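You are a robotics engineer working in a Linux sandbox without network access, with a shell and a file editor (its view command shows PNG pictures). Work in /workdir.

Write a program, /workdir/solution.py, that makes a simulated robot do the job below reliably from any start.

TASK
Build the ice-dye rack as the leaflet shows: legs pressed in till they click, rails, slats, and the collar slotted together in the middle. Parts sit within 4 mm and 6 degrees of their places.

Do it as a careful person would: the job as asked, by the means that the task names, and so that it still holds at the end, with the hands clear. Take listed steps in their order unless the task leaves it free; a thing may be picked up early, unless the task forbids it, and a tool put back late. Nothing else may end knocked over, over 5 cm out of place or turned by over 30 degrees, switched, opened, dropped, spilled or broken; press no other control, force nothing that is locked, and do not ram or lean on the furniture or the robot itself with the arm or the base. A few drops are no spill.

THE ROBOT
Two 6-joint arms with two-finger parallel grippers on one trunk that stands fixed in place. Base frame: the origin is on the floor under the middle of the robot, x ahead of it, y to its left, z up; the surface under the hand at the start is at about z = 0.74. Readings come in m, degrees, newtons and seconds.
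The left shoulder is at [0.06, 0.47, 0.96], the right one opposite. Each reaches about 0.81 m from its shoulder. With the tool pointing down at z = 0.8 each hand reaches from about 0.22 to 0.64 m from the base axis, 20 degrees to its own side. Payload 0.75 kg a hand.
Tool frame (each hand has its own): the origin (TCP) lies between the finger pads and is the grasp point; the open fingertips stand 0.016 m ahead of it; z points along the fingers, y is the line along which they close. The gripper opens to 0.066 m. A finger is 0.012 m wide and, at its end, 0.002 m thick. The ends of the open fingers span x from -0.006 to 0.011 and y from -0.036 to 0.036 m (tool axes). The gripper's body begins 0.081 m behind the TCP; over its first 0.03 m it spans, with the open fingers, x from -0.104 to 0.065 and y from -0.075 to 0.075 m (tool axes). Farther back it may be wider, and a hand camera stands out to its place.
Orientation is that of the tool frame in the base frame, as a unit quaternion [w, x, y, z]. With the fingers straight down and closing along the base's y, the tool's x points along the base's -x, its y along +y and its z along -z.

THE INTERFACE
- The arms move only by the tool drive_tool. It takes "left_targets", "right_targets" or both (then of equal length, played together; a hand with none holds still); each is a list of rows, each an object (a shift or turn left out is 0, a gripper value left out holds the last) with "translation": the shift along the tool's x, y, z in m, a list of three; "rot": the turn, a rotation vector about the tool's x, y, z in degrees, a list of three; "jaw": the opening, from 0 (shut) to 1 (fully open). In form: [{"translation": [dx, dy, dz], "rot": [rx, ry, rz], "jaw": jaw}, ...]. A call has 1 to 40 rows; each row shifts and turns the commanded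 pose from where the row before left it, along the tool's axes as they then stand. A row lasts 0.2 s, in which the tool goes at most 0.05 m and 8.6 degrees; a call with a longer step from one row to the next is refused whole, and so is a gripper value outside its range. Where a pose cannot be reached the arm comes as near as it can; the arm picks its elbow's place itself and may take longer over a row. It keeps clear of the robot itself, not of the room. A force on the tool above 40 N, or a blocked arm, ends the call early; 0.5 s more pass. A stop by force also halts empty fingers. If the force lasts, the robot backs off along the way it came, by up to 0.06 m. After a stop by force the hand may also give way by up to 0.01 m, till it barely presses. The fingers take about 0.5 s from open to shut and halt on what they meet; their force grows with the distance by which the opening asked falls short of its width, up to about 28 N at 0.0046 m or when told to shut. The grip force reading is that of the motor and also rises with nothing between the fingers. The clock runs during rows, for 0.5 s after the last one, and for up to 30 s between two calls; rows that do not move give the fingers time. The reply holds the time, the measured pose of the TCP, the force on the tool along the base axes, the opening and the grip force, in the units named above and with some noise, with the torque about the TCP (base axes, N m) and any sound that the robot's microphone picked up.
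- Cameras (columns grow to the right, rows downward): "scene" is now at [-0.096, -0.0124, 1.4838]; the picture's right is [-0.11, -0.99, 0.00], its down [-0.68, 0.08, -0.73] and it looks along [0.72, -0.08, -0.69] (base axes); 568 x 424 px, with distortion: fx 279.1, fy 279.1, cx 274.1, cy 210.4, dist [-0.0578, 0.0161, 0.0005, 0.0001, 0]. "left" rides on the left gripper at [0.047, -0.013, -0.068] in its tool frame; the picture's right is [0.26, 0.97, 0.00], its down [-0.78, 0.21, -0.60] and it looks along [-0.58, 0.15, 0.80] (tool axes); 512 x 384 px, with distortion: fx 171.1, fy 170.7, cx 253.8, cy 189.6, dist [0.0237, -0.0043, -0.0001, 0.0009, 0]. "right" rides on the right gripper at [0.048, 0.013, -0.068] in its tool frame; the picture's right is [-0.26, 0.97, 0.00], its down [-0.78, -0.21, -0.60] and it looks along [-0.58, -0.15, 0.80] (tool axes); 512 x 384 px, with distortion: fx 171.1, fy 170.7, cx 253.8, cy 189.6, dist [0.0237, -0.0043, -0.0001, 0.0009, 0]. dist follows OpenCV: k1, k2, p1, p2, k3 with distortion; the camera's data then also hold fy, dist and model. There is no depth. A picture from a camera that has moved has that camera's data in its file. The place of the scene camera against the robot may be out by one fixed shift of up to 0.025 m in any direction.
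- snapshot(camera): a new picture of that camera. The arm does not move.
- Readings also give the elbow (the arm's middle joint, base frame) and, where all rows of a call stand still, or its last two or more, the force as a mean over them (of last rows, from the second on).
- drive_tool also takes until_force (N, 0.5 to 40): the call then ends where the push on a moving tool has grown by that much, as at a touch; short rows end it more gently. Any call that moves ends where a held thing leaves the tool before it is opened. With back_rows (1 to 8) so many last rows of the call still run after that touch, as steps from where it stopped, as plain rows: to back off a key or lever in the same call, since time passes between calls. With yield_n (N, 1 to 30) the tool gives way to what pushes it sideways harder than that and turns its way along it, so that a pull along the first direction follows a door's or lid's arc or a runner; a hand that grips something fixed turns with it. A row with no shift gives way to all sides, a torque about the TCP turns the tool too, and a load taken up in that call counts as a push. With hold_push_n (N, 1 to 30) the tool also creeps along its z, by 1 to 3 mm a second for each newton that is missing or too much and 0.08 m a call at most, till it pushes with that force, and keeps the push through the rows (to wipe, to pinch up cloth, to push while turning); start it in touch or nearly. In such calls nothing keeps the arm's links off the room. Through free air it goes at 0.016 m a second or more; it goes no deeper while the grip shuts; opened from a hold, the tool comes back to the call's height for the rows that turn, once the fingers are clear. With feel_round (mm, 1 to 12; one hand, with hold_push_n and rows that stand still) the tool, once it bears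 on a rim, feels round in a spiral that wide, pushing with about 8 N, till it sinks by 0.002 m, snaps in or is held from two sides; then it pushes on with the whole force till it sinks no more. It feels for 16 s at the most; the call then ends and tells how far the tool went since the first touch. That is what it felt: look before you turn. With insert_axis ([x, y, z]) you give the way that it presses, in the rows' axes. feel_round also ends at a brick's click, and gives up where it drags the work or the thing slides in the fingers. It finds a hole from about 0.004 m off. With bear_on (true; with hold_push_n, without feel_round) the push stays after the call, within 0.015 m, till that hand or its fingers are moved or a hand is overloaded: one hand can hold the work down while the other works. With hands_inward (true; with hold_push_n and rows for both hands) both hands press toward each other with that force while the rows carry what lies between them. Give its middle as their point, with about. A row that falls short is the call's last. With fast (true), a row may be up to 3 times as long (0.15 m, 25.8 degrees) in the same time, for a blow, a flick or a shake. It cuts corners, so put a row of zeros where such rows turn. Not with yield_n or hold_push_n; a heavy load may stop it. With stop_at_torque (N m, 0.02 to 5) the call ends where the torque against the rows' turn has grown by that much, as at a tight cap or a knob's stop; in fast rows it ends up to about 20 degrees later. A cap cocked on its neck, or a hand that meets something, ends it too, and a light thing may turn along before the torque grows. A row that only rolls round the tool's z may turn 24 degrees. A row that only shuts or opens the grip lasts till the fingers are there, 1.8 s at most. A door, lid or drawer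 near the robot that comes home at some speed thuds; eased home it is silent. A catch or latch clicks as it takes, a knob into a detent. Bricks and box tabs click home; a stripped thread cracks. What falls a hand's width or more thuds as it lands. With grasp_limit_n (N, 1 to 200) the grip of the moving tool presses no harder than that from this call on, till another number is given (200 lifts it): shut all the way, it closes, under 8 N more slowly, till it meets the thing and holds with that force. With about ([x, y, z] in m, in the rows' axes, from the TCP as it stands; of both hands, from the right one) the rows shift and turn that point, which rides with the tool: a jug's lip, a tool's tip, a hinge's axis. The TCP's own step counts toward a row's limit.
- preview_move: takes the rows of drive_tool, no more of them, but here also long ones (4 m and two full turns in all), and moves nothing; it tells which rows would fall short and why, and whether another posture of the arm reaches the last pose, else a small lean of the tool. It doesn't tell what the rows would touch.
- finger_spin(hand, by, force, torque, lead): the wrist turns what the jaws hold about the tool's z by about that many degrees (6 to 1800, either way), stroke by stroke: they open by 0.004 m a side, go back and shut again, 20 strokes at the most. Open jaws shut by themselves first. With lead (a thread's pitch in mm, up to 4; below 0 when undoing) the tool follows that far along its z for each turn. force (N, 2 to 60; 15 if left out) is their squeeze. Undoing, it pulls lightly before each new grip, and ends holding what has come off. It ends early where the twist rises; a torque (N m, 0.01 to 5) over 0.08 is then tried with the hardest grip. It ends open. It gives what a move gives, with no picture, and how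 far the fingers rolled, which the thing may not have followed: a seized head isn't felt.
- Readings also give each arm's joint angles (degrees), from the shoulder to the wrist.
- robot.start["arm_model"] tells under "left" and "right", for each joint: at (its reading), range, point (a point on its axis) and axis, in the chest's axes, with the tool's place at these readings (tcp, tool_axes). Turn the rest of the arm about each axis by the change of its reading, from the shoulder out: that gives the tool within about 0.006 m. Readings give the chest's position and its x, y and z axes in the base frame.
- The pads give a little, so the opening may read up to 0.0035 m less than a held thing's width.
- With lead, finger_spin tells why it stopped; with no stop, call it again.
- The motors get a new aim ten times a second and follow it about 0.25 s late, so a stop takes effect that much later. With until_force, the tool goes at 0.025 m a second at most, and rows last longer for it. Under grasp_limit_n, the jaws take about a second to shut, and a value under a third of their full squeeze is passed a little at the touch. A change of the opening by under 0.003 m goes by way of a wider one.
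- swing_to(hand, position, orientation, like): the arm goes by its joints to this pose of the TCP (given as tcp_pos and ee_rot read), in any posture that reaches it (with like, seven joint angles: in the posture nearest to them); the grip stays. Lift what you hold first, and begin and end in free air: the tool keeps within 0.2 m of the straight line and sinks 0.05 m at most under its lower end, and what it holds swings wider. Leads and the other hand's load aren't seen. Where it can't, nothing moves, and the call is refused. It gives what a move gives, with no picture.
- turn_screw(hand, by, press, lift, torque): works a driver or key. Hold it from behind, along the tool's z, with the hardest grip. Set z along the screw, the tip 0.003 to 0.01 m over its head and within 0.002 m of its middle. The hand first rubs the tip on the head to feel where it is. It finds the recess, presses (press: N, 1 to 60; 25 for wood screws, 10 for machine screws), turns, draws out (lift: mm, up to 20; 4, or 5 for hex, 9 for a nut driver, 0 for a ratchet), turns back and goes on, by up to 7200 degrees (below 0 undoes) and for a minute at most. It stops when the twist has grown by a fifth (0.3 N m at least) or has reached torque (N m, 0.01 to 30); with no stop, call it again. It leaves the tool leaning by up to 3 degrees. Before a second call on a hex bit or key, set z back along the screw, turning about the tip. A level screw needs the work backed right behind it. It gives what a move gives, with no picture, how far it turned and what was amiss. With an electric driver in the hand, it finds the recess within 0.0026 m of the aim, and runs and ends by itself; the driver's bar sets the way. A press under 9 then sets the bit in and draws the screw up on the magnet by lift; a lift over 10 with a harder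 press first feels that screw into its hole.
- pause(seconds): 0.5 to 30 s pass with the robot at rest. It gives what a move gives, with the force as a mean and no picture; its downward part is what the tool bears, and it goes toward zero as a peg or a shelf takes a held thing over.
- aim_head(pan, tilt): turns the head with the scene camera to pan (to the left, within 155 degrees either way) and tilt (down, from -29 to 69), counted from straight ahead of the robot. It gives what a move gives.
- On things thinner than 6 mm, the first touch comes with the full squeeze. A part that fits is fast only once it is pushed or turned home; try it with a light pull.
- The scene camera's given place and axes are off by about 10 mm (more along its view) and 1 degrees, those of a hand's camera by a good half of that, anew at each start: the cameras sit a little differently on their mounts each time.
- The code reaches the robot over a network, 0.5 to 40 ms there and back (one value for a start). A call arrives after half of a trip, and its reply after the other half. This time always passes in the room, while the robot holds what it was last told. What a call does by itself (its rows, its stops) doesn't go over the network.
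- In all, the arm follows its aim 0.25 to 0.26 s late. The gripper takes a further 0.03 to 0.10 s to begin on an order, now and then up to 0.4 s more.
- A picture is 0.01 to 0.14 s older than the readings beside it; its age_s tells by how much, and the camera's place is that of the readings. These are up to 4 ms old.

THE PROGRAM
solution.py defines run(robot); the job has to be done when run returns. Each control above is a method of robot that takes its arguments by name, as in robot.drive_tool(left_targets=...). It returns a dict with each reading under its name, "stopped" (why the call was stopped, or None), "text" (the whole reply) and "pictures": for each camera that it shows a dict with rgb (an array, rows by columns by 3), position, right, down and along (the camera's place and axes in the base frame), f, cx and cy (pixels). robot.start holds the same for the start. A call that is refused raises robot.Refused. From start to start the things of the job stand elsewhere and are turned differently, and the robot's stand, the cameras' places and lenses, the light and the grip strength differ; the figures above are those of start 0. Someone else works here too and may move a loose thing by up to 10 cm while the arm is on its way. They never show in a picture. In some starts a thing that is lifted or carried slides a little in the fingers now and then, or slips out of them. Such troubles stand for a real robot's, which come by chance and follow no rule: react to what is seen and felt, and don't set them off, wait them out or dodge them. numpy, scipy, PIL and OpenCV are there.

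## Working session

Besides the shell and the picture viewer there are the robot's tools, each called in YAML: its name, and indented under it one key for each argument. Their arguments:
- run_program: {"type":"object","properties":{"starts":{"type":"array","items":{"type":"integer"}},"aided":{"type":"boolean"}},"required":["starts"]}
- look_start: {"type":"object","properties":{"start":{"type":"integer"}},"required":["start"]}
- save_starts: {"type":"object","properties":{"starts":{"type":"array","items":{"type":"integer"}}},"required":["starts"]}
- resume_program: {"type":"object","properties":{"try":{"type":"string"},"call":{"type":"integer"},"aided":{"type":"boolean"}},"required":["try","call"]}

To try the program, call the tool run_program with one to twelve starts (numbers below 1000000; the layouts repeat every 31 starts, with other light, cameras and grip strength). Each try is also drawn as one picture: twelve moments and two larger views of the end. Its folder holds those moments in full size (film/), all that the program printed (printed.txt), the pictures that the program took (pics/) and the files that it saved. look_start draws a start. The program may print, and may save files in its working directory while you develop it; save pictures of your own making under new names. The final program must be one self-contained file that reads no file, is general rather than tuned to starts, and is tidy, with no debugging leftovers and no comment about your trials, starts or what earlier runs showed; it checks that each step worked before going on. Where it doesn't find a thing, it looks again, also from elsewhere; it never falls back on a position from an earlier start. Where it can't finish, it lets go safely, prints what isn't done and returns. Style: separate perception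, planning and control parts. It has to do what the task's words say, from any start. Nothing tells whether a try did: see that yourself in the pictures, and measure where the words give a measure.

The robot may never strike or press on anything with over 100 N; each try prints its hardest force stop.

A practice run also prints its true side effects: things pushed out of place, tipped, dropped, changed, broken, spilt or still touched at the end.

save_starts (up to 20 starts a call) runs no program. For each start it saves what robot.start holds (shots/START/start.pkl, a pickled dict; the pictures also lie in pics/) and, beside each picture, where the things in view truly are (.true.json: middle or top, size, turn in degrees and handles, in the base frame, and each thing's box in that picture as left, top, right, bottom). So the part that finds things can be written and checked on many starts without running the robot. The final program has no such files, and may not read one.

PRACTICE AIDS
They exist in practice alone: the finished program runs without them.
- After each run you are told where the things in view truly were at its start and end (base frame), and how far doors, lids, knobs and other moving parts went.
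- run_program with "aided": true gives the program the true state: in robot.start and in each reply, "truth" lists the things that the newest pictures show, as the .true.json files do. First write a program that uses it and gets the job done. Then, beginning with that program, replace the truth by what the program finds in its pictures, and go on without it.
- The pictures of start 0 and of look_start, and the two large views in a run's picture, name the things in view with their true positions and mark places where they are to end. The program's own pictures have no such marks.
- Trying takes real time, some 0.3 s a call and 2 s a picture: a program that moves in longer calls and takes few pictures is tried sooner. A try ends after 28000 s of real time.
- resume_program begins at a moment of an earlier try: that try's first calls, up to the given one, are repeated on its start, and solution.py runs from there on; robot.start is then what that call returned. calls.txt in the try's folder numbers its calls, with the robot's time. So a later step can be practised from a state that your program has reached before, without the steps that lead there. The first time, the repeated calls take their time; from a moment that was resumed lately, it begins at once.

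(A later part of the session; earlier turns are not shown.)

```bash
cd /workdir && cat src/g_plan.py
```

```text
# ======================================================================================
# Planning, part 1: where the parts belong, and the ways to hold them
# ======================================================================================
class Seat:
    """A place T for a part, in the frame of base: the pan, or None for the room.

    The part is free above the height entry and guided below the height guided; step counts as on the leaflet.
    """
    PLAY = {'leg': (0.25, 0.25, 0.3, 0.4, 0.4, 90), 'rail': (0.5, 0.5, 0.3, 1.0, 0.2, 0.3), 'slat': (90, 0.4, 0.3, 1.0, 0.3, 0.3),
            'long wall': (90, 90, 0.4, 1.0, 0.3, 90), 'short wall': (90, 90, 0.5, 1.5, 0.5, 90)}

    def __init__(self, kind, T, base=None, step=0, entry=0.0, guided=0.0):
        self.kind, self.T, self.base, self.step, self.entry, self.guided = kind, T, base, step, entry, guided

    def grip(self):
        """How closely the seat fixes its part, as an information matrix in the frame of base."""
        play = np.array(self.PLAY[self.kind])
        return np.linalg.inv(spread(play[:3], play[3:], self.T[:3, :3]))

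    def nearest(self, T):
        """Of the seated poses that look alike, the one that is turned most like T."""
        return min(self.T @ symmetries(self.kind), key=lambda seated: norm(difference(seated, T)[3:]))


def leaflet_seats(pan):
    steps = [('leg', itertools.product((-105, 105), (-68, 68)), 29.5, 0, 13.4, 9),
             ('rail', [(0, -68), (0, 68)], 60.7, 0, 12.3, 8),
             ('slat', [(36 * k, 0) for k in range(-2, 3)], 69.7, 90, 8, 4),
             ('long wall', [(0, -46), (0, 46)], 95.7, 0, 0, 0),
             ('short wall', [(-66, 0), (66, 0)], 95.7, 90, 40, 15)]
    return [Seat(kind, flat_pose(x * MM, y * MM, z * MM, yaw * DEG), pan, step, entry * MM, guided * MM)
            for step, (kind, places, z, yaw, entry, guided) in enumerate(steps, 2) for x, y in places]


@functools.lru_cache(maxsize=None)
def symmetries(kind):
    """The turns that leave a part looking the same."""
    return np.array([flat_pose(0, 0, 0, a * DEG) for a in range(0, 360, 15 if kind == 'leg' else 180)])


class Grasp:
    """The tool's pose T in a part's frame, the direction it comes from, and the width between the fingers in mm.

    Fingers that close from a start askew to T turn the part square to themselves. Each of the slacks
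    is an opening beyond the width, with its price.
    """

    def __init__(self, T, approach, width, cost=0.0, slacks=((22, 0.0), (11, 0.3)), start=None):
        self.T, self.approach, self.width, self.cost, self.slacks = T, approach, width, cost, slacks
        self.start = T if start is None else start

    def askew(self, angle):
        """The same grasp, begun with the tool rolled about the part's length."""
        pivot = apply(self.T, (0.002, 0, 0.008))
        start = pose(pivot, rot(EX * angle)) @ pose(-pivot) @ self.T
        return Grasp(self.T, self.approach, self.width, self.cost + 0.8 + 2 * abs(angle), self.slacks, start)


def grasp_family(approach, closing, width, depth, sites, cost=0.0, **options):
    """Grasps through each site at several leans, with the fingertips' lowest corner depth mm beyond the site."""
    upright = np.array([cross(closing, approach), closing, approach]).T
    for site, lean in itertools.product(sites, np.arange(-45, 46, 15) * DEG):
        R = upright @ rot(EY * lean)
        advance = (depth - 8 * abs(math.sin(lean))) / math.cos(lean)
        origin = np.array(site) + R @ (-2, 0, advance - 16)
        off_centre = norm(np.array(site) - approach * (site @ approach)) / 70
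        yield Grasp(pose(origin * MM, R), approach, width, cost + 0.6 * (lean / (45 * DEG)) ** 2 + 0.7 * off_centre ** 2, **options)


@functools.lru_cache(maxsize=None)
def grasps_for(kind):
    """Every grasp that can set a kind of part down, for each side that it may rest on."""
    def along(places, z=0.0):
        return [np.array([x, 0, z]) for x in sorted({sign * x for x in places for sign in (1, -1)})]

    families = {
        'leg': [(-EZ, EY, 18, 13, [EZ * 8]), (EX, EY, 18, 6.5, [EZ * z for z in (-24, -12, 0, 12)])],
        'slat': [(-EZ, EY, 12, 4, along((0, 20, 40, 52)))],
        'rail': [(-EZ, EY, 18, 4, along((0, 18, 36, 54, 72), -4)), (EZ, EY, 18, 6, along((18, 54))),
                 (EY, EZ, 22, 6, along((18, 54)))],
        'long wall': [(-EZ, EY, 10, 10, along((0, 20, 40), 8)), (EZ, EY, 10, 10, along((0, 45), -8)),
                      (EY, EZ, 40, 3, along((0, 22, 44)))],
        'short wall': [(-EZ, EY, 10, 8, along((0, 15, 30, 58), 10)), (EZ, EY, 10, 10, along((0, 25), -8)),
                       (EY, EZ, 40, 3, along((0, 24)))],
        'pan': [(-EZ, EY, 2.4, 6, [np.array([x, 98.6, 4]) for x in (-60, -30, 0, 30, 60)]),
                (-EZ, EX, 2.4, 6, [np.array([133.5, y, 4]) for y in (-30, 0, 30)])]}
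    return [grasp for family in families[kind] for grasp in grasp_family(*family)]


@functools.lru_cache(maxsize=None)
def picks_for(kind):
    """Adds the grasps for parts that lie across the line of reach and far out: askew, or by a wall's end tooth."""
    grasps = list(grasps_for(kind))
    if kind not in ('leg', 'pan'):
        grasps += [grasp.askew(angle * DEG) for grasp in grasps_for(kind) for angle in (-30, -15, 15, 30)
                   if grasp.approach[2] and grasp.T[:3, 2] @ grasp.approach > 0.8]
    if kind in ('long wall', 'short wall'):
        width, middle, z = (18.35, 80.8, 10) if kind == 'long wall' else (16.35, 59.8, -10)
        teeth = grasp_family(EY, EX, width, 3.5, [np.array([x, 0, z]) for x in (-middle, middle)], 1.0, slacks=((7, 0.0),))
        grasps += [grasp for grasp in teeth if distance(make_fingers(width + 7), grasp.T, SHAPES[kind], np.eye(4)) > MM]
    return grasps


# ======================================================================================
# Planning, part 2: reach, clearance, and the choice of hands and grasps
# ======================================================================================
HOVER = 45 * MM
HANDOVER_COST, RELAY_COST, DRAG_COST = 2.0, 2.0, 1.5


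class Way:
    """One way for a hand to hold a part at a pose: the grasp, the symmetry it is turned by, the room around it."""

    def __init__(self, hand, grasp, symmetry, cost, opening=0.0):
        self.hand, self.grasp, self.symmetry, self.cost, self.opening = hand, grasp, symmetry, cost, opening

    def tool(self, T):
        return T @ self.symmetry @ self.grasp.T

    def backed_off(self, T, gap):
        """The open hand, gap short of the grasp."""
        return T @ self.symmetry @ self.grasp.start @ pose(-gap * self.grasp.approach @ self.grasp.T[:3, :3])


class Spot:
    """All ways for one hand to hold a part that rests at T. Clearance is worked out only when asked for.

    To pick the part the hand comes straight down; to place it, it also has to reach lift higher.
    """

    def __init__(self, planner, hand, part, T, grasps, lift=None):
        self.planner, self.hand, self.part, self.T, self.grasps = planner, hand, part, T, grasps
        self.turns = symmetries(part.kind)
        frames = T @ self.turns
        held = frames[None] @ np.array([g.T for g in grasps])[:, None]
        self.tools = tools = frames[None] @ np.array([g.start for g in grasps])[:, None] if lift is None else held
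        raised = tools + pose(EZ * (lift or 0.01)) - np.eye(4)
        down = np.array([g.approach for g in grasps]) @ frames[:, 2, :3].T < -0.85 if lift is None else tools[..., 2, 2] < -0.58
        self.costs = np.maximum(planner.strain(hand, tools), planner.strain(hand, raised))
        self.costs[~down | (np.abs(held[..., 2, 1]) > (0.14 if part.kind == 'leg' else 0.5))] = np.inf
        self.bounds, self.known = self.costs.min(1), {}

    def best(self, index):
        """The cheapest clear way with that grasp, or None."""
        if index not in self.known:
            best, grasp = None, self.grasps[index]
            for turn in np.argsort(self.costs[index]):
                cost = self.costs[index, turn]
                if not cost < (best.cost if best else np.inf):
                    break
                for extra, price in grasp.slacks:
                    room = self.planner.room(self.tools[index, turn], min(66, grasp.width + extra), self.part)
                    total = cost + price + 1.5 * ramp(room, 8 * MM, 1.5 * MM)
                    if room > 1.5 * MM and total < (best.cost if best else np.inf):
                        best = Way(self.hand, grasp, self.turns[turn], total, min(66, grasp.width + extra))
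                    if room > 8 * MM:
                        break
            self.known[index] = best
        return self.known[index]


class Held:
    """Stands in for a Spot once the part is in the hand: there is just the one grasp."""

    def __init__(self, hand, grasp):
        self.hand, self.grasps, self.bounds = hand, [grasp], np.zeros(1)

    def best(self, index):
        return Way(self.hand, self.grasps[index], np.eye(4), 0.0)


class Plan:
    """Pick by one way and place by another; with a handover, the part meets the taker at the pose meeting."""

    def __init__(self, cost, part=None, seat=None, pick=None, place=None, taker=None, meeting=None):
        self.cost, self.part, self.seat = cost, part, seat
        self.pick, self.place, self.taker, self.meeting = pick, place, taker, meeting


NO_PLAN = Plan(np.inf)


def cheapest(plans):
    return min(plans, key=lambda plan: plan.cost, default=NO_PLAN)


class Planner:
    SPINE = np.array([[0.002, 0, 0.008, 1], [0, 0, -0.03, 1], [0, 0, -0.105, 1], [0, 0, -0.2, 1]])
    GIRTH = np.array([0.008, 0.026, 0.07, 0.045])

    def __init__(self, belief):
        self.belief = belief
        self.mishaps = collections.Counter()

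    def strain(self, hand, tools):
        """How awkward tool poses are for an arm; infinite where it can't take them."""
        arm = self.belief.arms[hand]
        q = arm.rough_reading(tools, self.belief.error(hand))
        outward = np.sin(q[..., 1] + arm.UPPER_LEAN) * np.sin(q[..., 0]) * arm.links[0] * np.sign(arm.shoulder[1])
        cost = (ramp(q[..., 2], 62 * DEG, 31 * DEG) ** 2 + ramp(q[..., 4], 35 * DEG, 18 * DEG)
                + 0.3 * (q[..., 3] / math.pi) ** 2 + 0.3 * (q[..., 5] / math.pi) ** 4
                + (hand == 'left') * 3 * ramp(outward, -0.02, 0.02))
        inside = ((q > arm.limits[:, 0] + 6 * DEG) & (q < arm.limits[:, 1] - 6 * DEG)).all(-1)
        return np.where(inside & (q[..., 2] > 31 * DEG) & (q[..., 4] > 18 * DEG), cost, np.inf)

    def gap_to_things(self, shape, T, without, beyond):
        """The gap between a shape and everything on the table; the table and the board count a little farther."""
        belief = self.belief
        lowest = float((shape.wire @ T[2, :3]).min() + T[2, 3])
        gap = min(beyond, lowest - TABLE + 6 * MM)
        bodies = [(part.shape, belief.pose(part), 0) for part in belief.things() if part not in without]
        if not belief.board.lost:
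            board = belief.pose(belief.board)
            bodies += [(belief.board.shape, board, 6 * MM), (FITTINGS, board, 3 * MM), (LEAFLET, board, -10 * MM)]
        for other, placed, grace in bodies:
            if lowest - (other.corners @ placed[2, :3]).max() - placed[2, 3] < beyond:
                gap = min(gap, distance(shape, T, other, placed, beyond - min(grace, 0)) + grace)
        return gap

    def room(self, tool, opening, part):
        return self.gap_to_things(make_gripper(round(opening)), tool, [part], 9 * MM)

    def goal(self, seat):
        """Where a part has to go. A short wall goes where the long walls' slots really are."""
        T = self.belief.pose(seat.base) @ seat.T
        walls = [self.belief.pose(wall) for wall in self.belief.of_kind('long wall') if wall.seat]
        if seat.kind == 'short wall' and seat.base and len(walls) == 2:
            slots = [min((apply(inv(T) @ wall, EX * x) for x in (-0.066, 0.066)), key=norm) for wall in walls]
            a, b = sorted(slots, key=lambda slot: slot[0])
            return T @ flat_pose(*(a + b)[:2] / 2, 0, math.atan2(b[1] - a[1], b[0] - a[0]))
        return T

    def off_seat(self, part, seat):
        """The distance and the angle between a part and its seat."""
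        own = inv(self.belief.pose(seat.base) @ seat.T) @ self.belief.pose(part)
        if part.kind == 'leg':
            return norm(own[:3, 3]), angle_between(own[:3, 2], EZ)
        sides = [pose(R=rot(EX * k * math.pi / 2)) for k in range(4 if part.kind == 'slat' else 1)]
        return norm(own[:3, 3]), min(norm(rotvec((own @ side @ turn)[:3, :3])) for side in sides for turn in symmetries(part.kind))

    def over_pan(self, part):
        centre = apply(inv(self.belief.pose(self.belief.pan)), self.belief.pose(part)[:3, 3])
        return (np.abs(centre[:2]) < self.belief.pan.shape.half[:2]).all()

    def spots(self, part, T=None):
        return [Spot(self, hand, part, self.belief.pose(part) if T is None else T, picks_for(part.kind)) for hand in HANDS]

    def choose(self, parts, seat):
        """The cheapest plan that brings one of the parts to the seat, or nearer to it."""
        sources, best = {part: self.spots(part) for part in parts}, NO_PLAN
        for method, worth_trying in ((self.direct, 0), (self.transfer, HANDOVER_COST), (self.relay, RELAY_COST + 2)):
            for part in parts:
                if best.cost > worth_trying:
                    plan = copy.copy(method(part, sources[part], seat))
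                    plan.cost += part.sightings < 2
                    best = cheapest([best, plan])
        return best

    def direct(self, part, sources, seat):
        """The cheapest plan in which one hand takes the part from one of the sources to the seat."""
        best = NO_PLAN
        for source in sources:
            target = Spot(self, source.hand, part, self.goal(seat), source.grasps, seat.entry + 0.008)
            prices = np.array([g.cost + self.mishaps[part, g] for g in source.grasps])
            bounds = source.bounds + target.bounds + prices
            for index in np.argsort(bounds):
                if not bounds[index] < best.cost:
                    break
                place = target.best(index)
                pick = place and source.best(index)
                if pick and pick.cost + place.cost + prices[index] < best.cost:
                    best = Plan(pick.cost + place.cost + prices[index], part, seat, pick, place)
        return best

    def transfer(self, part, sources, seat):
        """As direct, or by way of the other hand."""
        best = self.direct(part, sources, seat)
        for source in sources:
            if best.cost > HANDOVER_COST:
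                target = Spot(self, OTHER[source.hand], part, self.goal(seat), grasps_for(part.kind), seat.entry + 0.008)
                best = self._by_handover(part, source, target, seat, best)
        return best

    def relay(self, part, sources, seat):
        """A plan that stands the part where a new grasp takes it on to the seat; its cost is that of both moves."""
        best = NO_PLAN
        middle = np.array([0.38, self.goal(seat)[1, 3] / 2])
        for price, place in itertools.islice(self.free_places(part, np.eye(3), middle), 14):
            if RELAY_COST + price > best.cost:
                break
            first = self.direct(part, sources, place)
            if RELAY_COST + price + first.cost < best.cost:
                first.cost += RELAY_COST + price + self.direct(part, self.spots(part, place.T), seat).cost
                best = cheapest([best, first])
        return best

    def aside(self, part, sources, near, keep_out=()):
        """A plan that sets the part down on the board close to near, upright if that can be."""
        keep_out = [apply(self.belief.pose(self.belief.pan), self.belief.pan.shape.corners), *keep_out]
        for R in RESTING[part.kind]:
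            best = NO_PLAN
            for price, place in itertools.islice(self.free_places(part, R, near, keep_out), 25):
                if price > best.cost:
                    break
                plan = self.direct(part, sources, place)
                if price + plan.cost < best.cost:
                    best = Plan(price + plan.cost, part, place, plan.pick, plan.place)
            if best.pick:
                return best
        return NO_PLAN

    def free_places(self, part, R, near, keep_out=()):
        """Prices and seats, cheapest first, at which the part, turned by R, rests on the board or in the pan."""
        belief, cell, origin = self.belief, 0.004, np.array([0.1, -0.8])
        board, pan = belief.pose(belief.board), belief.pose(belief.pan)

        def cover(outlines):
            mask = np.zeros((400, 200), np.uint8)
            for points in outlines:
                cv2.fillConvexPoly(mask, cv2.convexHull(np.round((points[:, :2] - origin) / cell).astype(np.int32)), 1)
            return mask

        def depth(mask, points):
            return sample(cv2.distanceTransform(mask, cv2.DIST_L2, 3), (points - origin) / cell) * cell

        outlines = [apply(board, hull) for hull in FITTINGS.hulls + LEAFLET.hulls] + [apply(pan, hull) for hull in belief.pan.shape.hulls[:-1]]
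        outlines += [apply(belief.pose(p), p.shape.corners) for p in belief.things() if p not in (part, belief.pan)]
        length, width, height = np.abs(R) @ part.shape.half
        x, y, yaw = (a.ravel() for a in np.meshgrid(np.arange(0.25, 0.72, 0.012), np.arange(-0.56, 0.5, 0.012),
                                                    np.arange(0, 180, 15 if length > width else 180) * DEG))
        centres = np.c_[x, y]
        spines = centres[:, None] + np.c_[np.cos(yaw), np.sin(yaw)][:, None] * np.linspace(-1, 1, 9)[:, None] * (length - width)
        clear = depth(1 - cover(outlines + list(keep_out)), spines).min(1) - width
        borne = depth(cover([apply(board, belief.board.shape.corners)]), spines[:, 1:-1]).min(1) > width + 0.006
        prices = 1.5 * ramp(clear, 0.035, 0.012) + 2 * np.linalg.norm(centres - near, axis=1)
        prices[~borne | (clear < 0.012)] = np.inf
        while np.isfinite(prices.min()):
            i = prices.argmin()
            in_pan = (np.abs(apply(inv(pan), (x[i], y[i], pan[2, 3]))) < belief.pan.shape.half).all()
            floor = pan[2, 3] + PAN_FLOOR if in_pan else pan[2, 3] - belief.pan.shape.half[2]
            yield prices[i], Seat(part.kind, flat_pose(x[i], y[i], floor + height, yaw[i]) @ pose(R=R))
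            prices[(np.linalg.norm(centres - centres[i], axis=1) < 0.04) & (np.abs(wrap(2 * (yaw - yaw[i]))) < 70 * DEG)] = np.inf

    def in_the_way(self, T):
        """The loose parts that the pan would sweep up on its way to T."""
        belief = self.belief
        stations = [blend(belief.pose(belief.pan), T, share) for share in (0.25, 0.5, 0.75, 1)]
        return [part for part in belief.loose()
                if min(distance(part.shape, belief.pose(part), belief.pan.shape, at) for at in stations) < 8 * MM]

    def pan_place(self, seats):
        """Where on the board the pan should stand so that the arms reach its open seats with ease."""
        belief, pan = self.belief, self.belief.pan
        now, board = belief.pose(pan), belief.pose(belief.board)
        supply = {kind: 'left' if sum(belief.pose(p)[1, 3] for p in belief.loose(kind)) > 0 else 'right' for kind in COUNTS}

        def effort(T, seat):
            part, grasps = belief.of_kind(seat.kind)[0], grasps_for(seat.kind)[:7 if seat.kind == 'leg' else None]
            prices = np.array([grasp.cost for grasp in grasps])
            return min(8, *((Spot(self, hand, part, T @ seat.T, grasps, seat.entry + 0.008).bounds + prices).min()
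                            + 1.2 * (hand != supply[seat.kind]) for hand in HANDS))

        best = sum(effort(now, seat) for seat in seats), now
        for shift in itertools.product(np.arange(-0.18, 0.1, 0.02), np.arange(-0.12, 0.13, 0.015), [0]):
            T = shifted(now, shift)
            on_board = (np.abs(apply(inv(board) @ T, pan.shape.corners)[:, :2]) < belief.board.shape.half[:2] + 0.008).all()
            if on_board and T[0, 3] < 0.52 and all(distance(pan.shape, blend(now, T, share), FITTINGS, board) > least
                                                  for share, least in ((1, 6 * MM), (0.5, 0))):
                cost = DRAG_COST + 8 * norm(shift) + len(self.in_the_way(T)) * 0.7 + sum(effort(T, seat) for seat in seats)
                best = min(best, (cost, T), key=lambda item: item[0])
        return best[1]

    def _by_handover(self, part, source, target, seat, best):
        givers, takers = np.flatnonzero(np.isfinite(source.bounds)), np.flatnonzero(np.isfinite(target.bounds))
        if not len(givers) or not len(takers):
            return best
        turns = symmetries(part.kind)
        a = (np.array([source.grasps[i].T for i in givers]) @ self.SPINE.T)[:, :3]
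        b = (turns[None] @ np.array([target.grasps[i].T for i in takers])[:, None] @ self.SPINE.T)[..., :3, :]
        apart = np.linalg.norm(a[:, None, None, :, :, None] - b[None, :, :, :, None, :], axis=3)
        apart = (apart - self.GIRTH[:, None] - self.GIRTH).min((-1, -2))
        prices = [np.array([spot.bounds[i] + spot.grasps[i].cost + self.mishaps[part, spot.grasps[i]] for i in rows])
                  for spot, rows in ((source, givers), (target, takers))]
        bounds = HANDOVER_COST + prices[0][:, None, None] + prices[1][None, :, None] + 1.5 * ramp(apart, 0.04, 0.0)
        bounds[apart < -0.006] = np.inf
        checks = 0
        for flat in np.argsort(bounds, axis=None):
            i, j, k = np.unravel_index(flat, bounds.shape)
            if not bounds[i, j, k] < best.cost or checks > 250:
                break
            pick = source.best(givers[i])
            place = pick and target.best(takers[j])
            if not place:
                continue
            cost = bounds[i, j, k] + pick.cost - source.bounds[givers[i]] + place.cost - target.bounds[takers[j]]
            taker = Way(target.hand, place.grasp, turns[k], 0.0, place.grasp.width + 20)
            if cost < best.cost:
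                checks += 1
                price, meeting = self._meeting(part, pick, taker)
                if cost + price < best.cost:
                    best = Plan(cost + price, part, seat, pick, place, taker, meeting)
        return best

    def _meeting(self, part, giver, taker):
        """The price and the pose of the best place in the air at which both hands can hold the part."""
        held, coming = giver.grasp.T, taker.tool(np.eye(4))
        side = unit(held[:3, 2] - coming[:3, 2]) * (-1 if giver.hand == 'left' else 1)
        common = held[:3, 2] + coming[:3, 2]
        common = unit(common if norm(common) > 0.05 else cross(side, held[:3, 1] + 0.01))
        if norm(cross(side, common)) < 0.9:
            return np.inf, None
        frame = np.array([cross(side, -common), side, -common])
        poses = np.array([pose((x, 0, 0.97), rot(EY * -pitch * DEG) @ frame) for x in (0.34, 0.4) for pitch in (0, 25, 50, 75)])
        backed = taker.backed_off(np.eye(4), HOVER)
        costs = self.strain(giver.hand, poses @ held) + np.maximum(*(self.strain(taker.hand, poses @ T) for T in (coming, backed)))
        if not np.isfinite(costs.min()):
            return np.inf, None
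        shapes = make_gripper(round(giver.grasp.width + 20)), make_gripper(round(taker.opening))
        leaving = shifted(held, -HOVER / 2 * giver.grasp.approach)
        gap = min(distance(shapes[0], A, shapes[1], B, 0.03)
                  for A, B in ((held, coming), (held, blend(coming, backed, 0.5)), (leaving, coming)))
        return (np.inf if gap < 7 * MM else costs.min() + 1.5 * ramp(gap, 0.025, 0.007)), poses[costs.argmin()]

    def viewpoints(self, point, reach):
        """Hands and tool poses whose camera looks at a point from reach away: the easiest, then unlike ones."""
        options = []
        for hand, turn, pitch in itertools.product(HANDS, (0, -60, 60), (-15, 0, 15, 30)):
            arm = self.belief.arms[hand]
            heading = math.atan2(*(point - arm.shoulder)[1::-1]) + turn * DEG
            R = rot(EZ * heading) @ rot(EY * -pitch * DEG) @ TOOL_DOWN
            camera = pose(R=R) @ arm.mount
            T = pose(point - camera[:3, 2] * reach - camera[:3, 3], R)
            options.append([float(self.strain(hand, T)) + (pitch + 15) / 40 + abs(turn) / 300, hand, T, heading])
        while True:
            best = min(options, key=lambda option: option[0])
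            if not np.isfinite(best[0]):
                return
            if self.gap_to_things(make_gripper(66), best[2], [], 0.03) > 0.025:
                yield best[1], best[2]
                for option in options:
                    option[0] += 1.5 * ramp(abs(wrap(option[3] - best[3])), 70 * DEG, 0)
            best[0] = np.inf

    def route(self, hand, q_goal):
        """Joint readings that lead a hand and its load to q_goal, raised on the way as far as needed."""
        belief = self.belief
        arm, q_now, error = belief.arms[hand], belief.q[hand], belief.error(hand)
        bodies = [(make_gripper(2 * round(belief.gap[hand] / MM / 2)), np.eye(4))]
        bodies += [(part.shape, part.local) for part in belief.parts if part.parent == hand and not part.lost]
        other = make_gripper(66), belief.pose(OTHER[hand])
        count = int(np.clip(np.abs(q_goal - q_now).max() / (6 * DEG), 3, 16))
        best = np.inf, None
        for lift in np.array([0, 3, 6, 10, 14, 19, 25]) * DEG:
            corners = [arm.raised(q_now, lift), arm.raised(q_goal, lift)]
            cost = lift / DEG * 0.01
            for q in np.linspace(*corners, count + 1)[1:-1]:
                tool = arm.true_pose(q, error)[0]
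                gap = min(min(self.gap_to_things(shape, tool @ T, [], 0.03), distance(shape, tool @ T, *other, 0.03))
                          for shape, T in bodies)
                cost += ramp(gap, 0.028, -0.01) ** 2 * 5
                if cost > best[0]:
                    break
            best = min(best, (cost, corners * int(lift > 0) + [q_goal]), key=lambda item: item[0])
            if best[0] < lift / DEG * 0.01 + 0.03:
                break
        return best[1]
```

```bash
cd /workdir && cat src/e_belief.py && cat src/z_debug.py
```

```text
# ======================================================================================
# Perception, part 2: one Kalman filter over the cameras, the arms and the parts
# ======================================================================================
class Part:
    """A thing on the table. Its pose is kept relative to its parent: None (the room), a hand, or the pan.

    A lost part didn't show where it was expected; it stays an obstacle there until it is found or forgotten.
    One without sightings can't be tracked, only found afresh.
    """

    def __init__(self, kind, rows):
        self.kind, self.shape, self.rows = kind, SHAPES[kind], rows
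        self.parent = self.local = None
        self.lost = True
        self.sightings = 0
        self.seat = None


class Belief:
    """The estimated errors of the scene camera and both arms, the parts' poses, and their joint covariance."""

    def __init__(self, start):
        self.arms = {hand: Arm(start, hand) for hand in HANDS}
        self.rows = {'scene': slice(0, 6), 'left': slice(6, 36), 'right': slice(36, 66)}
        self.errors = np.zeros(66)
        kinds = [kind for kind, count in COUNTS.items() for _ in range(count + SPARES.get(kind, 0))]
        self.parts = [Part(kind, slice(66 + 6 * i, 72 + 6 * i)) for i, kind in enumerate(kinds)]
        self.board, self.pan = self.parts[:2]
        doubt = np.r_[np.full(3, 15 * MM), np.full(3, 1.0 * DEG), Arm.DOUBT, Arm.DOUBT, np.zeros(6 * len(kinds))]
        self.P = np.diag(doubt ** 2)
        self.q, self.gap, self.seen_at = {}, {}, {}
        self.read(start)

    def read(self, reading):
        for hand in HANDS:
            self.q[hand] = self.arms[hand].inverse(read_pose(reading, hand))
            self.gap[hand] = max(0.0, reading[hand + '_finger_gap'])
        self._cache = {}

    def error(self, hand):
        return self.errors[self.rows[hand]]

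    def pose(self, thing):
        return self.locate(thing)[0]

    def locate(self, thing):
        """The pose of a hand or a part, and the Jacobian from the filter's state to its nudge."""
        if thing not in self._cache:
            T, J = np.eye(4), np.zeros((6, len(self.P)))
            if thing in HANDS:
                T, J[:, self.rows[thing]] = self.arms[thing].true_pose(self.q[thing], self.error(thing))
            elif thing is not None:
                T, J = self._child(thing.parent, thing.local, thing.rows)
            self._cache[thing] = T, J
        return self._cache[thing]

    def _child(self, parent, local, rows):
        base, J = self.locate(parent)
        T = base @ local
        J = lever(T[:3, 3] - base[:3, 3]) @ J
        J[:, rows] += both(base[:3, :3])
        return T, J

    def camera(self, name, given):
        if name == 'scene':
            return self._child(None, nudged(given, self.errors[self.rows[name]]), self.rows[name])
        end = self.rows[name].stop
        return self._child(name, nudged(self.arms[name].mount, self.error(name)[Arm.MOUNT]), slice(end - 6, end))

    def relative(self, located, origin):
        """The pose of one located thing and the Jacobian of its nudge as seen from another."""
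        (T, J), (base, J_base) = located, origin
        return T, J - lever(T[:3, 3] - base[:3, 3]) @ J_base

    def doubt(self, thing, origin):
        """The covariance of thing's pose relative to origin, in the room's axes."""
        J = self.relative(self.locate(thing), self.locate(origin))[1]
        return J @ self.P @ J.T

    def loosen(self, part, covariance):
        """Adds doubt, given in the room's axes, to a part's pose."""
        turn = both(self.pose(part.parent)[:3, :3])
        self.P[part.rows, part.rows] += turn.T @ covariance @ turn

    def wander(self, part):
        """How far a part may have been jogged, or have slid in the fingers."""
        T = self.pose(part)
        if part.parent in HANDS:
            tool = self.pose(part.parent)
            arm = lever(T[:3, 3] - tool[:3, 3])
            return arm @ spread(np.array([5, 0.2, 5]), np.array([0.6, 7, 0.4]), tool[:3, :3]) @ arm.T
        if part is self.pan:
            return spread(np.array([8, 8, 0.1]), np.array([0.02, 0.02, 3]))
        if part.kind == 'leg':
            return spread(6, np.array([5, 5, 0.1]), T[:3, :3])
        return spread(np.array([8, 5, 4]), 4, T[:3, :3])

    def age(self, hand):
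        """The arm's local error is only as well known as the posture is near that of the last picture."""
        keep = math.exp(-norm(self.q[hand] - self.seen_at.get(hand, self.q[hand])) / (30 * DEG))
        self.seen_at[hand] = self.q[hand]
        rows = np.arange(len(self.P))[self.rows[hand]][Arm.SLACK]
        self.errors[rows] *= keep
        self.P[rows] *= keep
        self.P[:, rows] *= keep
        self.P[rows, rows] += (1 - keep ** 2 + 0.04) * Arm.DOUBT[Arm.SLACK] ** 2
        self._cache = {}

    def put(self, part, T, covariance, parent=None):
        """Starts a part afresh at a pose in its parent's frame."""
        part.parent, part.local = parent, T
        self.P[part.rows] = self.P[:, part.rows] = 0
        self.P[part.rows, part.rows] = covariance
        self._cache = {}

    def forget(self, part):
        self.put(part, None, np.zeros((6, 6)))
        part.lost, part.seat, part.sightings = True, None, 0

    def mislay(self, part):
        """The part isn't where it was taken to be. It has to be found afresh, first near that place."""
        x, y, _ = self.pose(part)[:3, 3]
        self.put(part, flat_pose(x, y, BOARD_TOP, 0), spread(20, 5))
        part.lost, part.seat, part.sightings = True, None, 0

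    def drop_doubles(self):
        """Where two entries have come to mean the same part, forgets the less trusted one."""
        for part in sorted(self.loose(), key=lambda part: part.sightings):
            if any(other is not part and not other.lost and coincide(part.shape, self.pose(part), self.pose(other))
                   for other in self.of_kind(part.kind)):
                self.forget(part)

    def attach(self, part, parent):
        """From now on the part rides with parent."""
        origin = self.locate(parent)
        T, J = self.relative(self.locate(part), origin)
        F = np.eye(len(self.P))
        F[part.rows] = both(origin[0][:3, :3]).T @ J
        self.P = F @ self.P @ F.T
        part.parent, part.local = parent, inv(origin[0]) @ T
        self._cache = {}

    def shift(self, part, T):
        """Moves a part's estimate to T and leaves its covariance."""
        part.local = inv(self.pose(part.parent)) @ T
        self._cache = {}

    def fuse(self, predict, measured, information, pull=np.zeros(6)):
        """Iterated update by a measured pose. predict() gives the expected pose and its Jacobian."""
        total = np.zeros(len(self.P))
        for _ in range(3):
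            expected, H = predict()
            cross_covariance = self.P @ H.T
            gain = cross_covariance @ np.linalg.inv(np.eye(6) + information @ H @ cross_covariance)
            step = gain @ (information @ (difference(measured, expected) + H @ total) + pull) - total
            total += step
            self._correct(step)
            if np.abs(step).max() < 0.003:
                break
        self.P -= gain @ information @ cross_covariance.T
        self.P = (self.P + self.P.T) / 2

    def _correct(self, step):
        self.errors += step[:len(self.errors)]
        for part in self.parts:
            if part.local is not None:
                part.local = nudged(part.local, step[part.rows])
        self._cache = {}

    def pin(self, thing, origin, T, information):
        """Fuses the knowledge that thing lies at T in origin's frame; information is in origin's axes."""
        def predict():
            base = self.locate(origin)
            placed, J = self.relative(self.locate(thing), base)
            return inv(base[0]) @ placed, both(base[0][:3, :3]).T @ J

        self.fuse(predict, T, information)

    def of_kind(self, kind):
        return [part for part in self.parts if part.kind == kind]

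    def loose(self, kind=None):
        """The parts that lie about, neither seated nor held."""
        return [part for part in self.parts[2:] if kind in (None, part.kind)
                and not part.lost and part.seat is None and part.parent not in HANDS]

    def things(self):
        """The pan and every part that may be in the way of a hand."""
        return [part for part in self.parts[1:] if part.local is not None and part.parent not in HANDS]

    def held(self):
        return next((part for part in self.parts if part.parent in HANDS), None)

    def can_vanish(self, part):
        """Whether a poor match may mean that the part has gone: not so with what is held, clicked in or built upon."""
        if part is self.pan:
            return not any(rail.seat and not rail.lost for rail in self.of_kind('rail'))
        return part is not self.board and part.parent not in HANDS and not (part.kind == 'leg' and part.seat)

    def missing(self):
        """The kinds of which not all parts are known."""
        return [kind for kind, count in COUNTS.items() if sum(not part.lost for part in self.of_kind(kind)) < count]


# ---------------- debug layer (never part of the final program) ----------------
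import pickle, time, os
np.set_printoptions(precision=1, suppress=True, linewidth=200)
KIND={'drip pan':'pan','notched rail':'rail','rack slat':'slat','rack leg':'leg','long collar wall':'long wall','short collar wall':'short wall'}
class Dbg:
    f=None; n=0; b=None; depth=0; truth=None; calls=[]; t=0
def say(*a):
    if Dbg.f is None: Dbg.f=open('debug.txt','w',buffering=1)
    print('%6.1f %4.0f'%(Dbg.t,time.process_time()),' '*Dbg.depth,*a,file=Dbg.f)
def name(x):
    if isinstance(x,Part): return '%s%d'%(x.kind[:2],(x.rows.start-66)//6)
    if isinstance(x,Way):
        G=x.grasp.T; return '%s[site %s%s lean %.0f open %.0f c%.1f]'%(x.hand[0],G[:3,3]*1000,'' if x.grasp.start is G else ' askew',math.degrees(math.asin(np.clip(cross(x.grasp.approach,G[:3,2])@G[:3,1],-1,1))),x.opening,x.cost)
    if isinstance(x,Seat): return 'seat(%s %.0f %.0f)'%(x.kind,*(x.T[:2,3]*1000))
    if isinstance(x,Plan): return 'plan c%.1f %s %s%s -> %s %s'%(x.cost,name(x.part),name(x.pick),' HANDOVER' if x.taker else '',name(x.place),name(x.seat))
    if hasattr(x,"matches"): return ""
    if isinstance(x,np.ndarray): return str(x[:3,3]*1000) if x.shape==(4,4) else str(x*1000)
    if isinstance(x,(tuple,list)): return '('+' '.join(map(name,x))+')'
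    if isinstance(x,float): return '%.4g'%x
    return '' if callable(x) else str(x)
def traced(cls,fn,quiet=False):
    if not hasattr(cls,fn): return
    orig=getattr(cls,fn)
    def wrapper(self,*a,**k):
        if not quiet: say('>',fn,*[name(x) for x in a])
        Dbg.depth+=1
        try: r=orig(self,*a,**k)
        finally: Dbg.depth-=1
        if r is not None or quiet: say('<',fn,*([name(x) for x in a] if quiet else []),'=',name(r))
        return r
    setattr(cls,fn,wrapper)
for fn in 'survey search rethink inspect confirm review move deliver put_down unclick finish'.split(): traced(Builder,fn)
for fn in 'recover take hand_over drag_pan lower release let_go'.split(): traced(Skills,fn)
traced(Planner,'pan_place',True)
_accept=Builder.accept
def accept(self,part,seat,match):
    own=difference(self.belief.pose(part),self.belief.pose(seat.base)@seat.T); R=self.belief.pose(seat.base)[:3,:3]
    sh,tn=self.planner.off_seat(part,seat); say('ACCEPT?',name(part),R.T@own[:3]*1000,'%.1f mm %.1f deg'%(sh*1000,tn/DEG)); _accept(self,part,seat,match)
Builder.accept=accept
def _wrap_fit(fn):
    orig=getattr(Skills,fn)
    def w(self,part,seat,approach):
        r=None
        try: r=orig(self,part,seat,approach); return r
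        finally: say('DESCENDED',r,'h %.1f beside %.1f'%(approach.height()*1000,approach.beside()*1000),self.motion.sounds)
    setattr(Skills,fn,w)
_wrap_fit('fit'); _wrap_fit('stand')
_next=Builder.next_move
def next_move(self):
    if Dbg.t>CAP: say('TIME CAP'); return False
    return _next(self)
Builder.next_move=next_move
CAP=950
_bear=Motion.bear
def bear(self,hand,force,point):
    a=self.belief.pose(hand); _bear(self,hand,force,point); say('bear',force,'moved',difference(self.belief.pose(hand),a)[:3]*1000,'F',np.array(self.reply[hand+'_ft_force']))
Motion.bear=bear
_finish=Builder.finish
def finish(self):
    _finish(self); dump()
    for p in self.belief.parts:
        if p.seat: say('END',name(p),name(p.seat),(p.local-p.seat.T)[:3,3]*1000)
Builder.finish=finish
traced(Motion,'grip',True)
_init=Builder.__init__
def init(self,robot):
    _init(self,robot); Dbg.b=self; os.makedirs('looks',exist_ok=True)
    pickle.dump({k:v for k,v in robot.start.items()},open('looks/start.pkl','wb'))
Builder.__init__=init
def state(b):
    e,P,parts=b.errors.copy(),b.P.copy(),[dict(vars(p)) for p in b.parts]
    for d in parts:
        d.pop('shape'); d['parent']=b.parts.index(d['parent']) if isinstance(d['parent'],Part) else d['parent']
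        d['seat']=d['seat'] and {k:v for k,v in vars(d['seat']).items() if k!='base'}
    return e,P.astype(np.float64),parts,dict(b.q),dict(b.gap),dict(b.seen_at)
_shoot=Eyes.shoot
def shoot(self,camera):
    r=self.robot.snapshot(camera=camera); Dbg.truth=r.get('truth'); return r['pictures'][camera]
Eyes.shoot=shoot
_study=Eyes.study
def study(self,camera,data,parts,search=()):
    b=self.belief; Dbg.n+=1
    ok,png=cv2.imencode('.png',np.asarray(data['rgb'],np.uint8))
    pickle.dump((state(b),camera,dict(data,rgb=png),[b.parts.index(p) for p in parts],list(search),Dbg.truth),open('looks/%03d.pkl'%Dbg.n,'wb'))
    before={p:inv(b.pose(camera))@b.pose(p) for p in parts if p.local is not None and camera in HANDS}
    v=_study(self,camera,data,parts,search); out=[]
    for p,m in v.matches.items():
        txt='%s:%.2f/%.1f%s'%(name(p),m.score,m.seen,'' if m.good else ' LOST' if p.lost else ' bad')
        if p in before and p in parts[:2]:
            d=difference(inv(b.pose(camera))@b.pose(p),before[p]); txt+=' d%s %s'%(d[:3]*1000,d[3:]/DEG)
        out.append(txt)
    say('look',Dbg.n,camera,' '.join(out))
    return v
Eyes.study=study
_send=Motion.send
def send(self,rows):
    try: _send(self,rows)
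    finally:
        rep=self.reply; Dbg.t=rep['t']
        Dbg.calls.append({k:v for k,v in rep.items() if k not in('truth','pictures','text')}|{'aim':dict(self.aim),'goal':dict(self.goal),'rows':{h:len(x) for h,x in rows.items()}})
        if rep['stopped']: say('STOPPED',rep['stopped'])
        if rep.get('heard'): say('SOUND',repr(rep['heard']))
Motion.send=send
_steer=Motion.steer
def steer(self,hand,T,*a,**k):
    r=_steer(self,hand,T,*a,**k); d=difference(self.belief.pose(hand),T)
    say('steer z%.1f err'%(T[2,3]*1000),d[:3]*1000,d[3:]/DEG,'F',np.array(self.reply[hand+'_ft_force'])); return r
Motion.steer=steer
def dump(): pickle.dump(Dbg.calls,open('calls.pkl','wb'))
```

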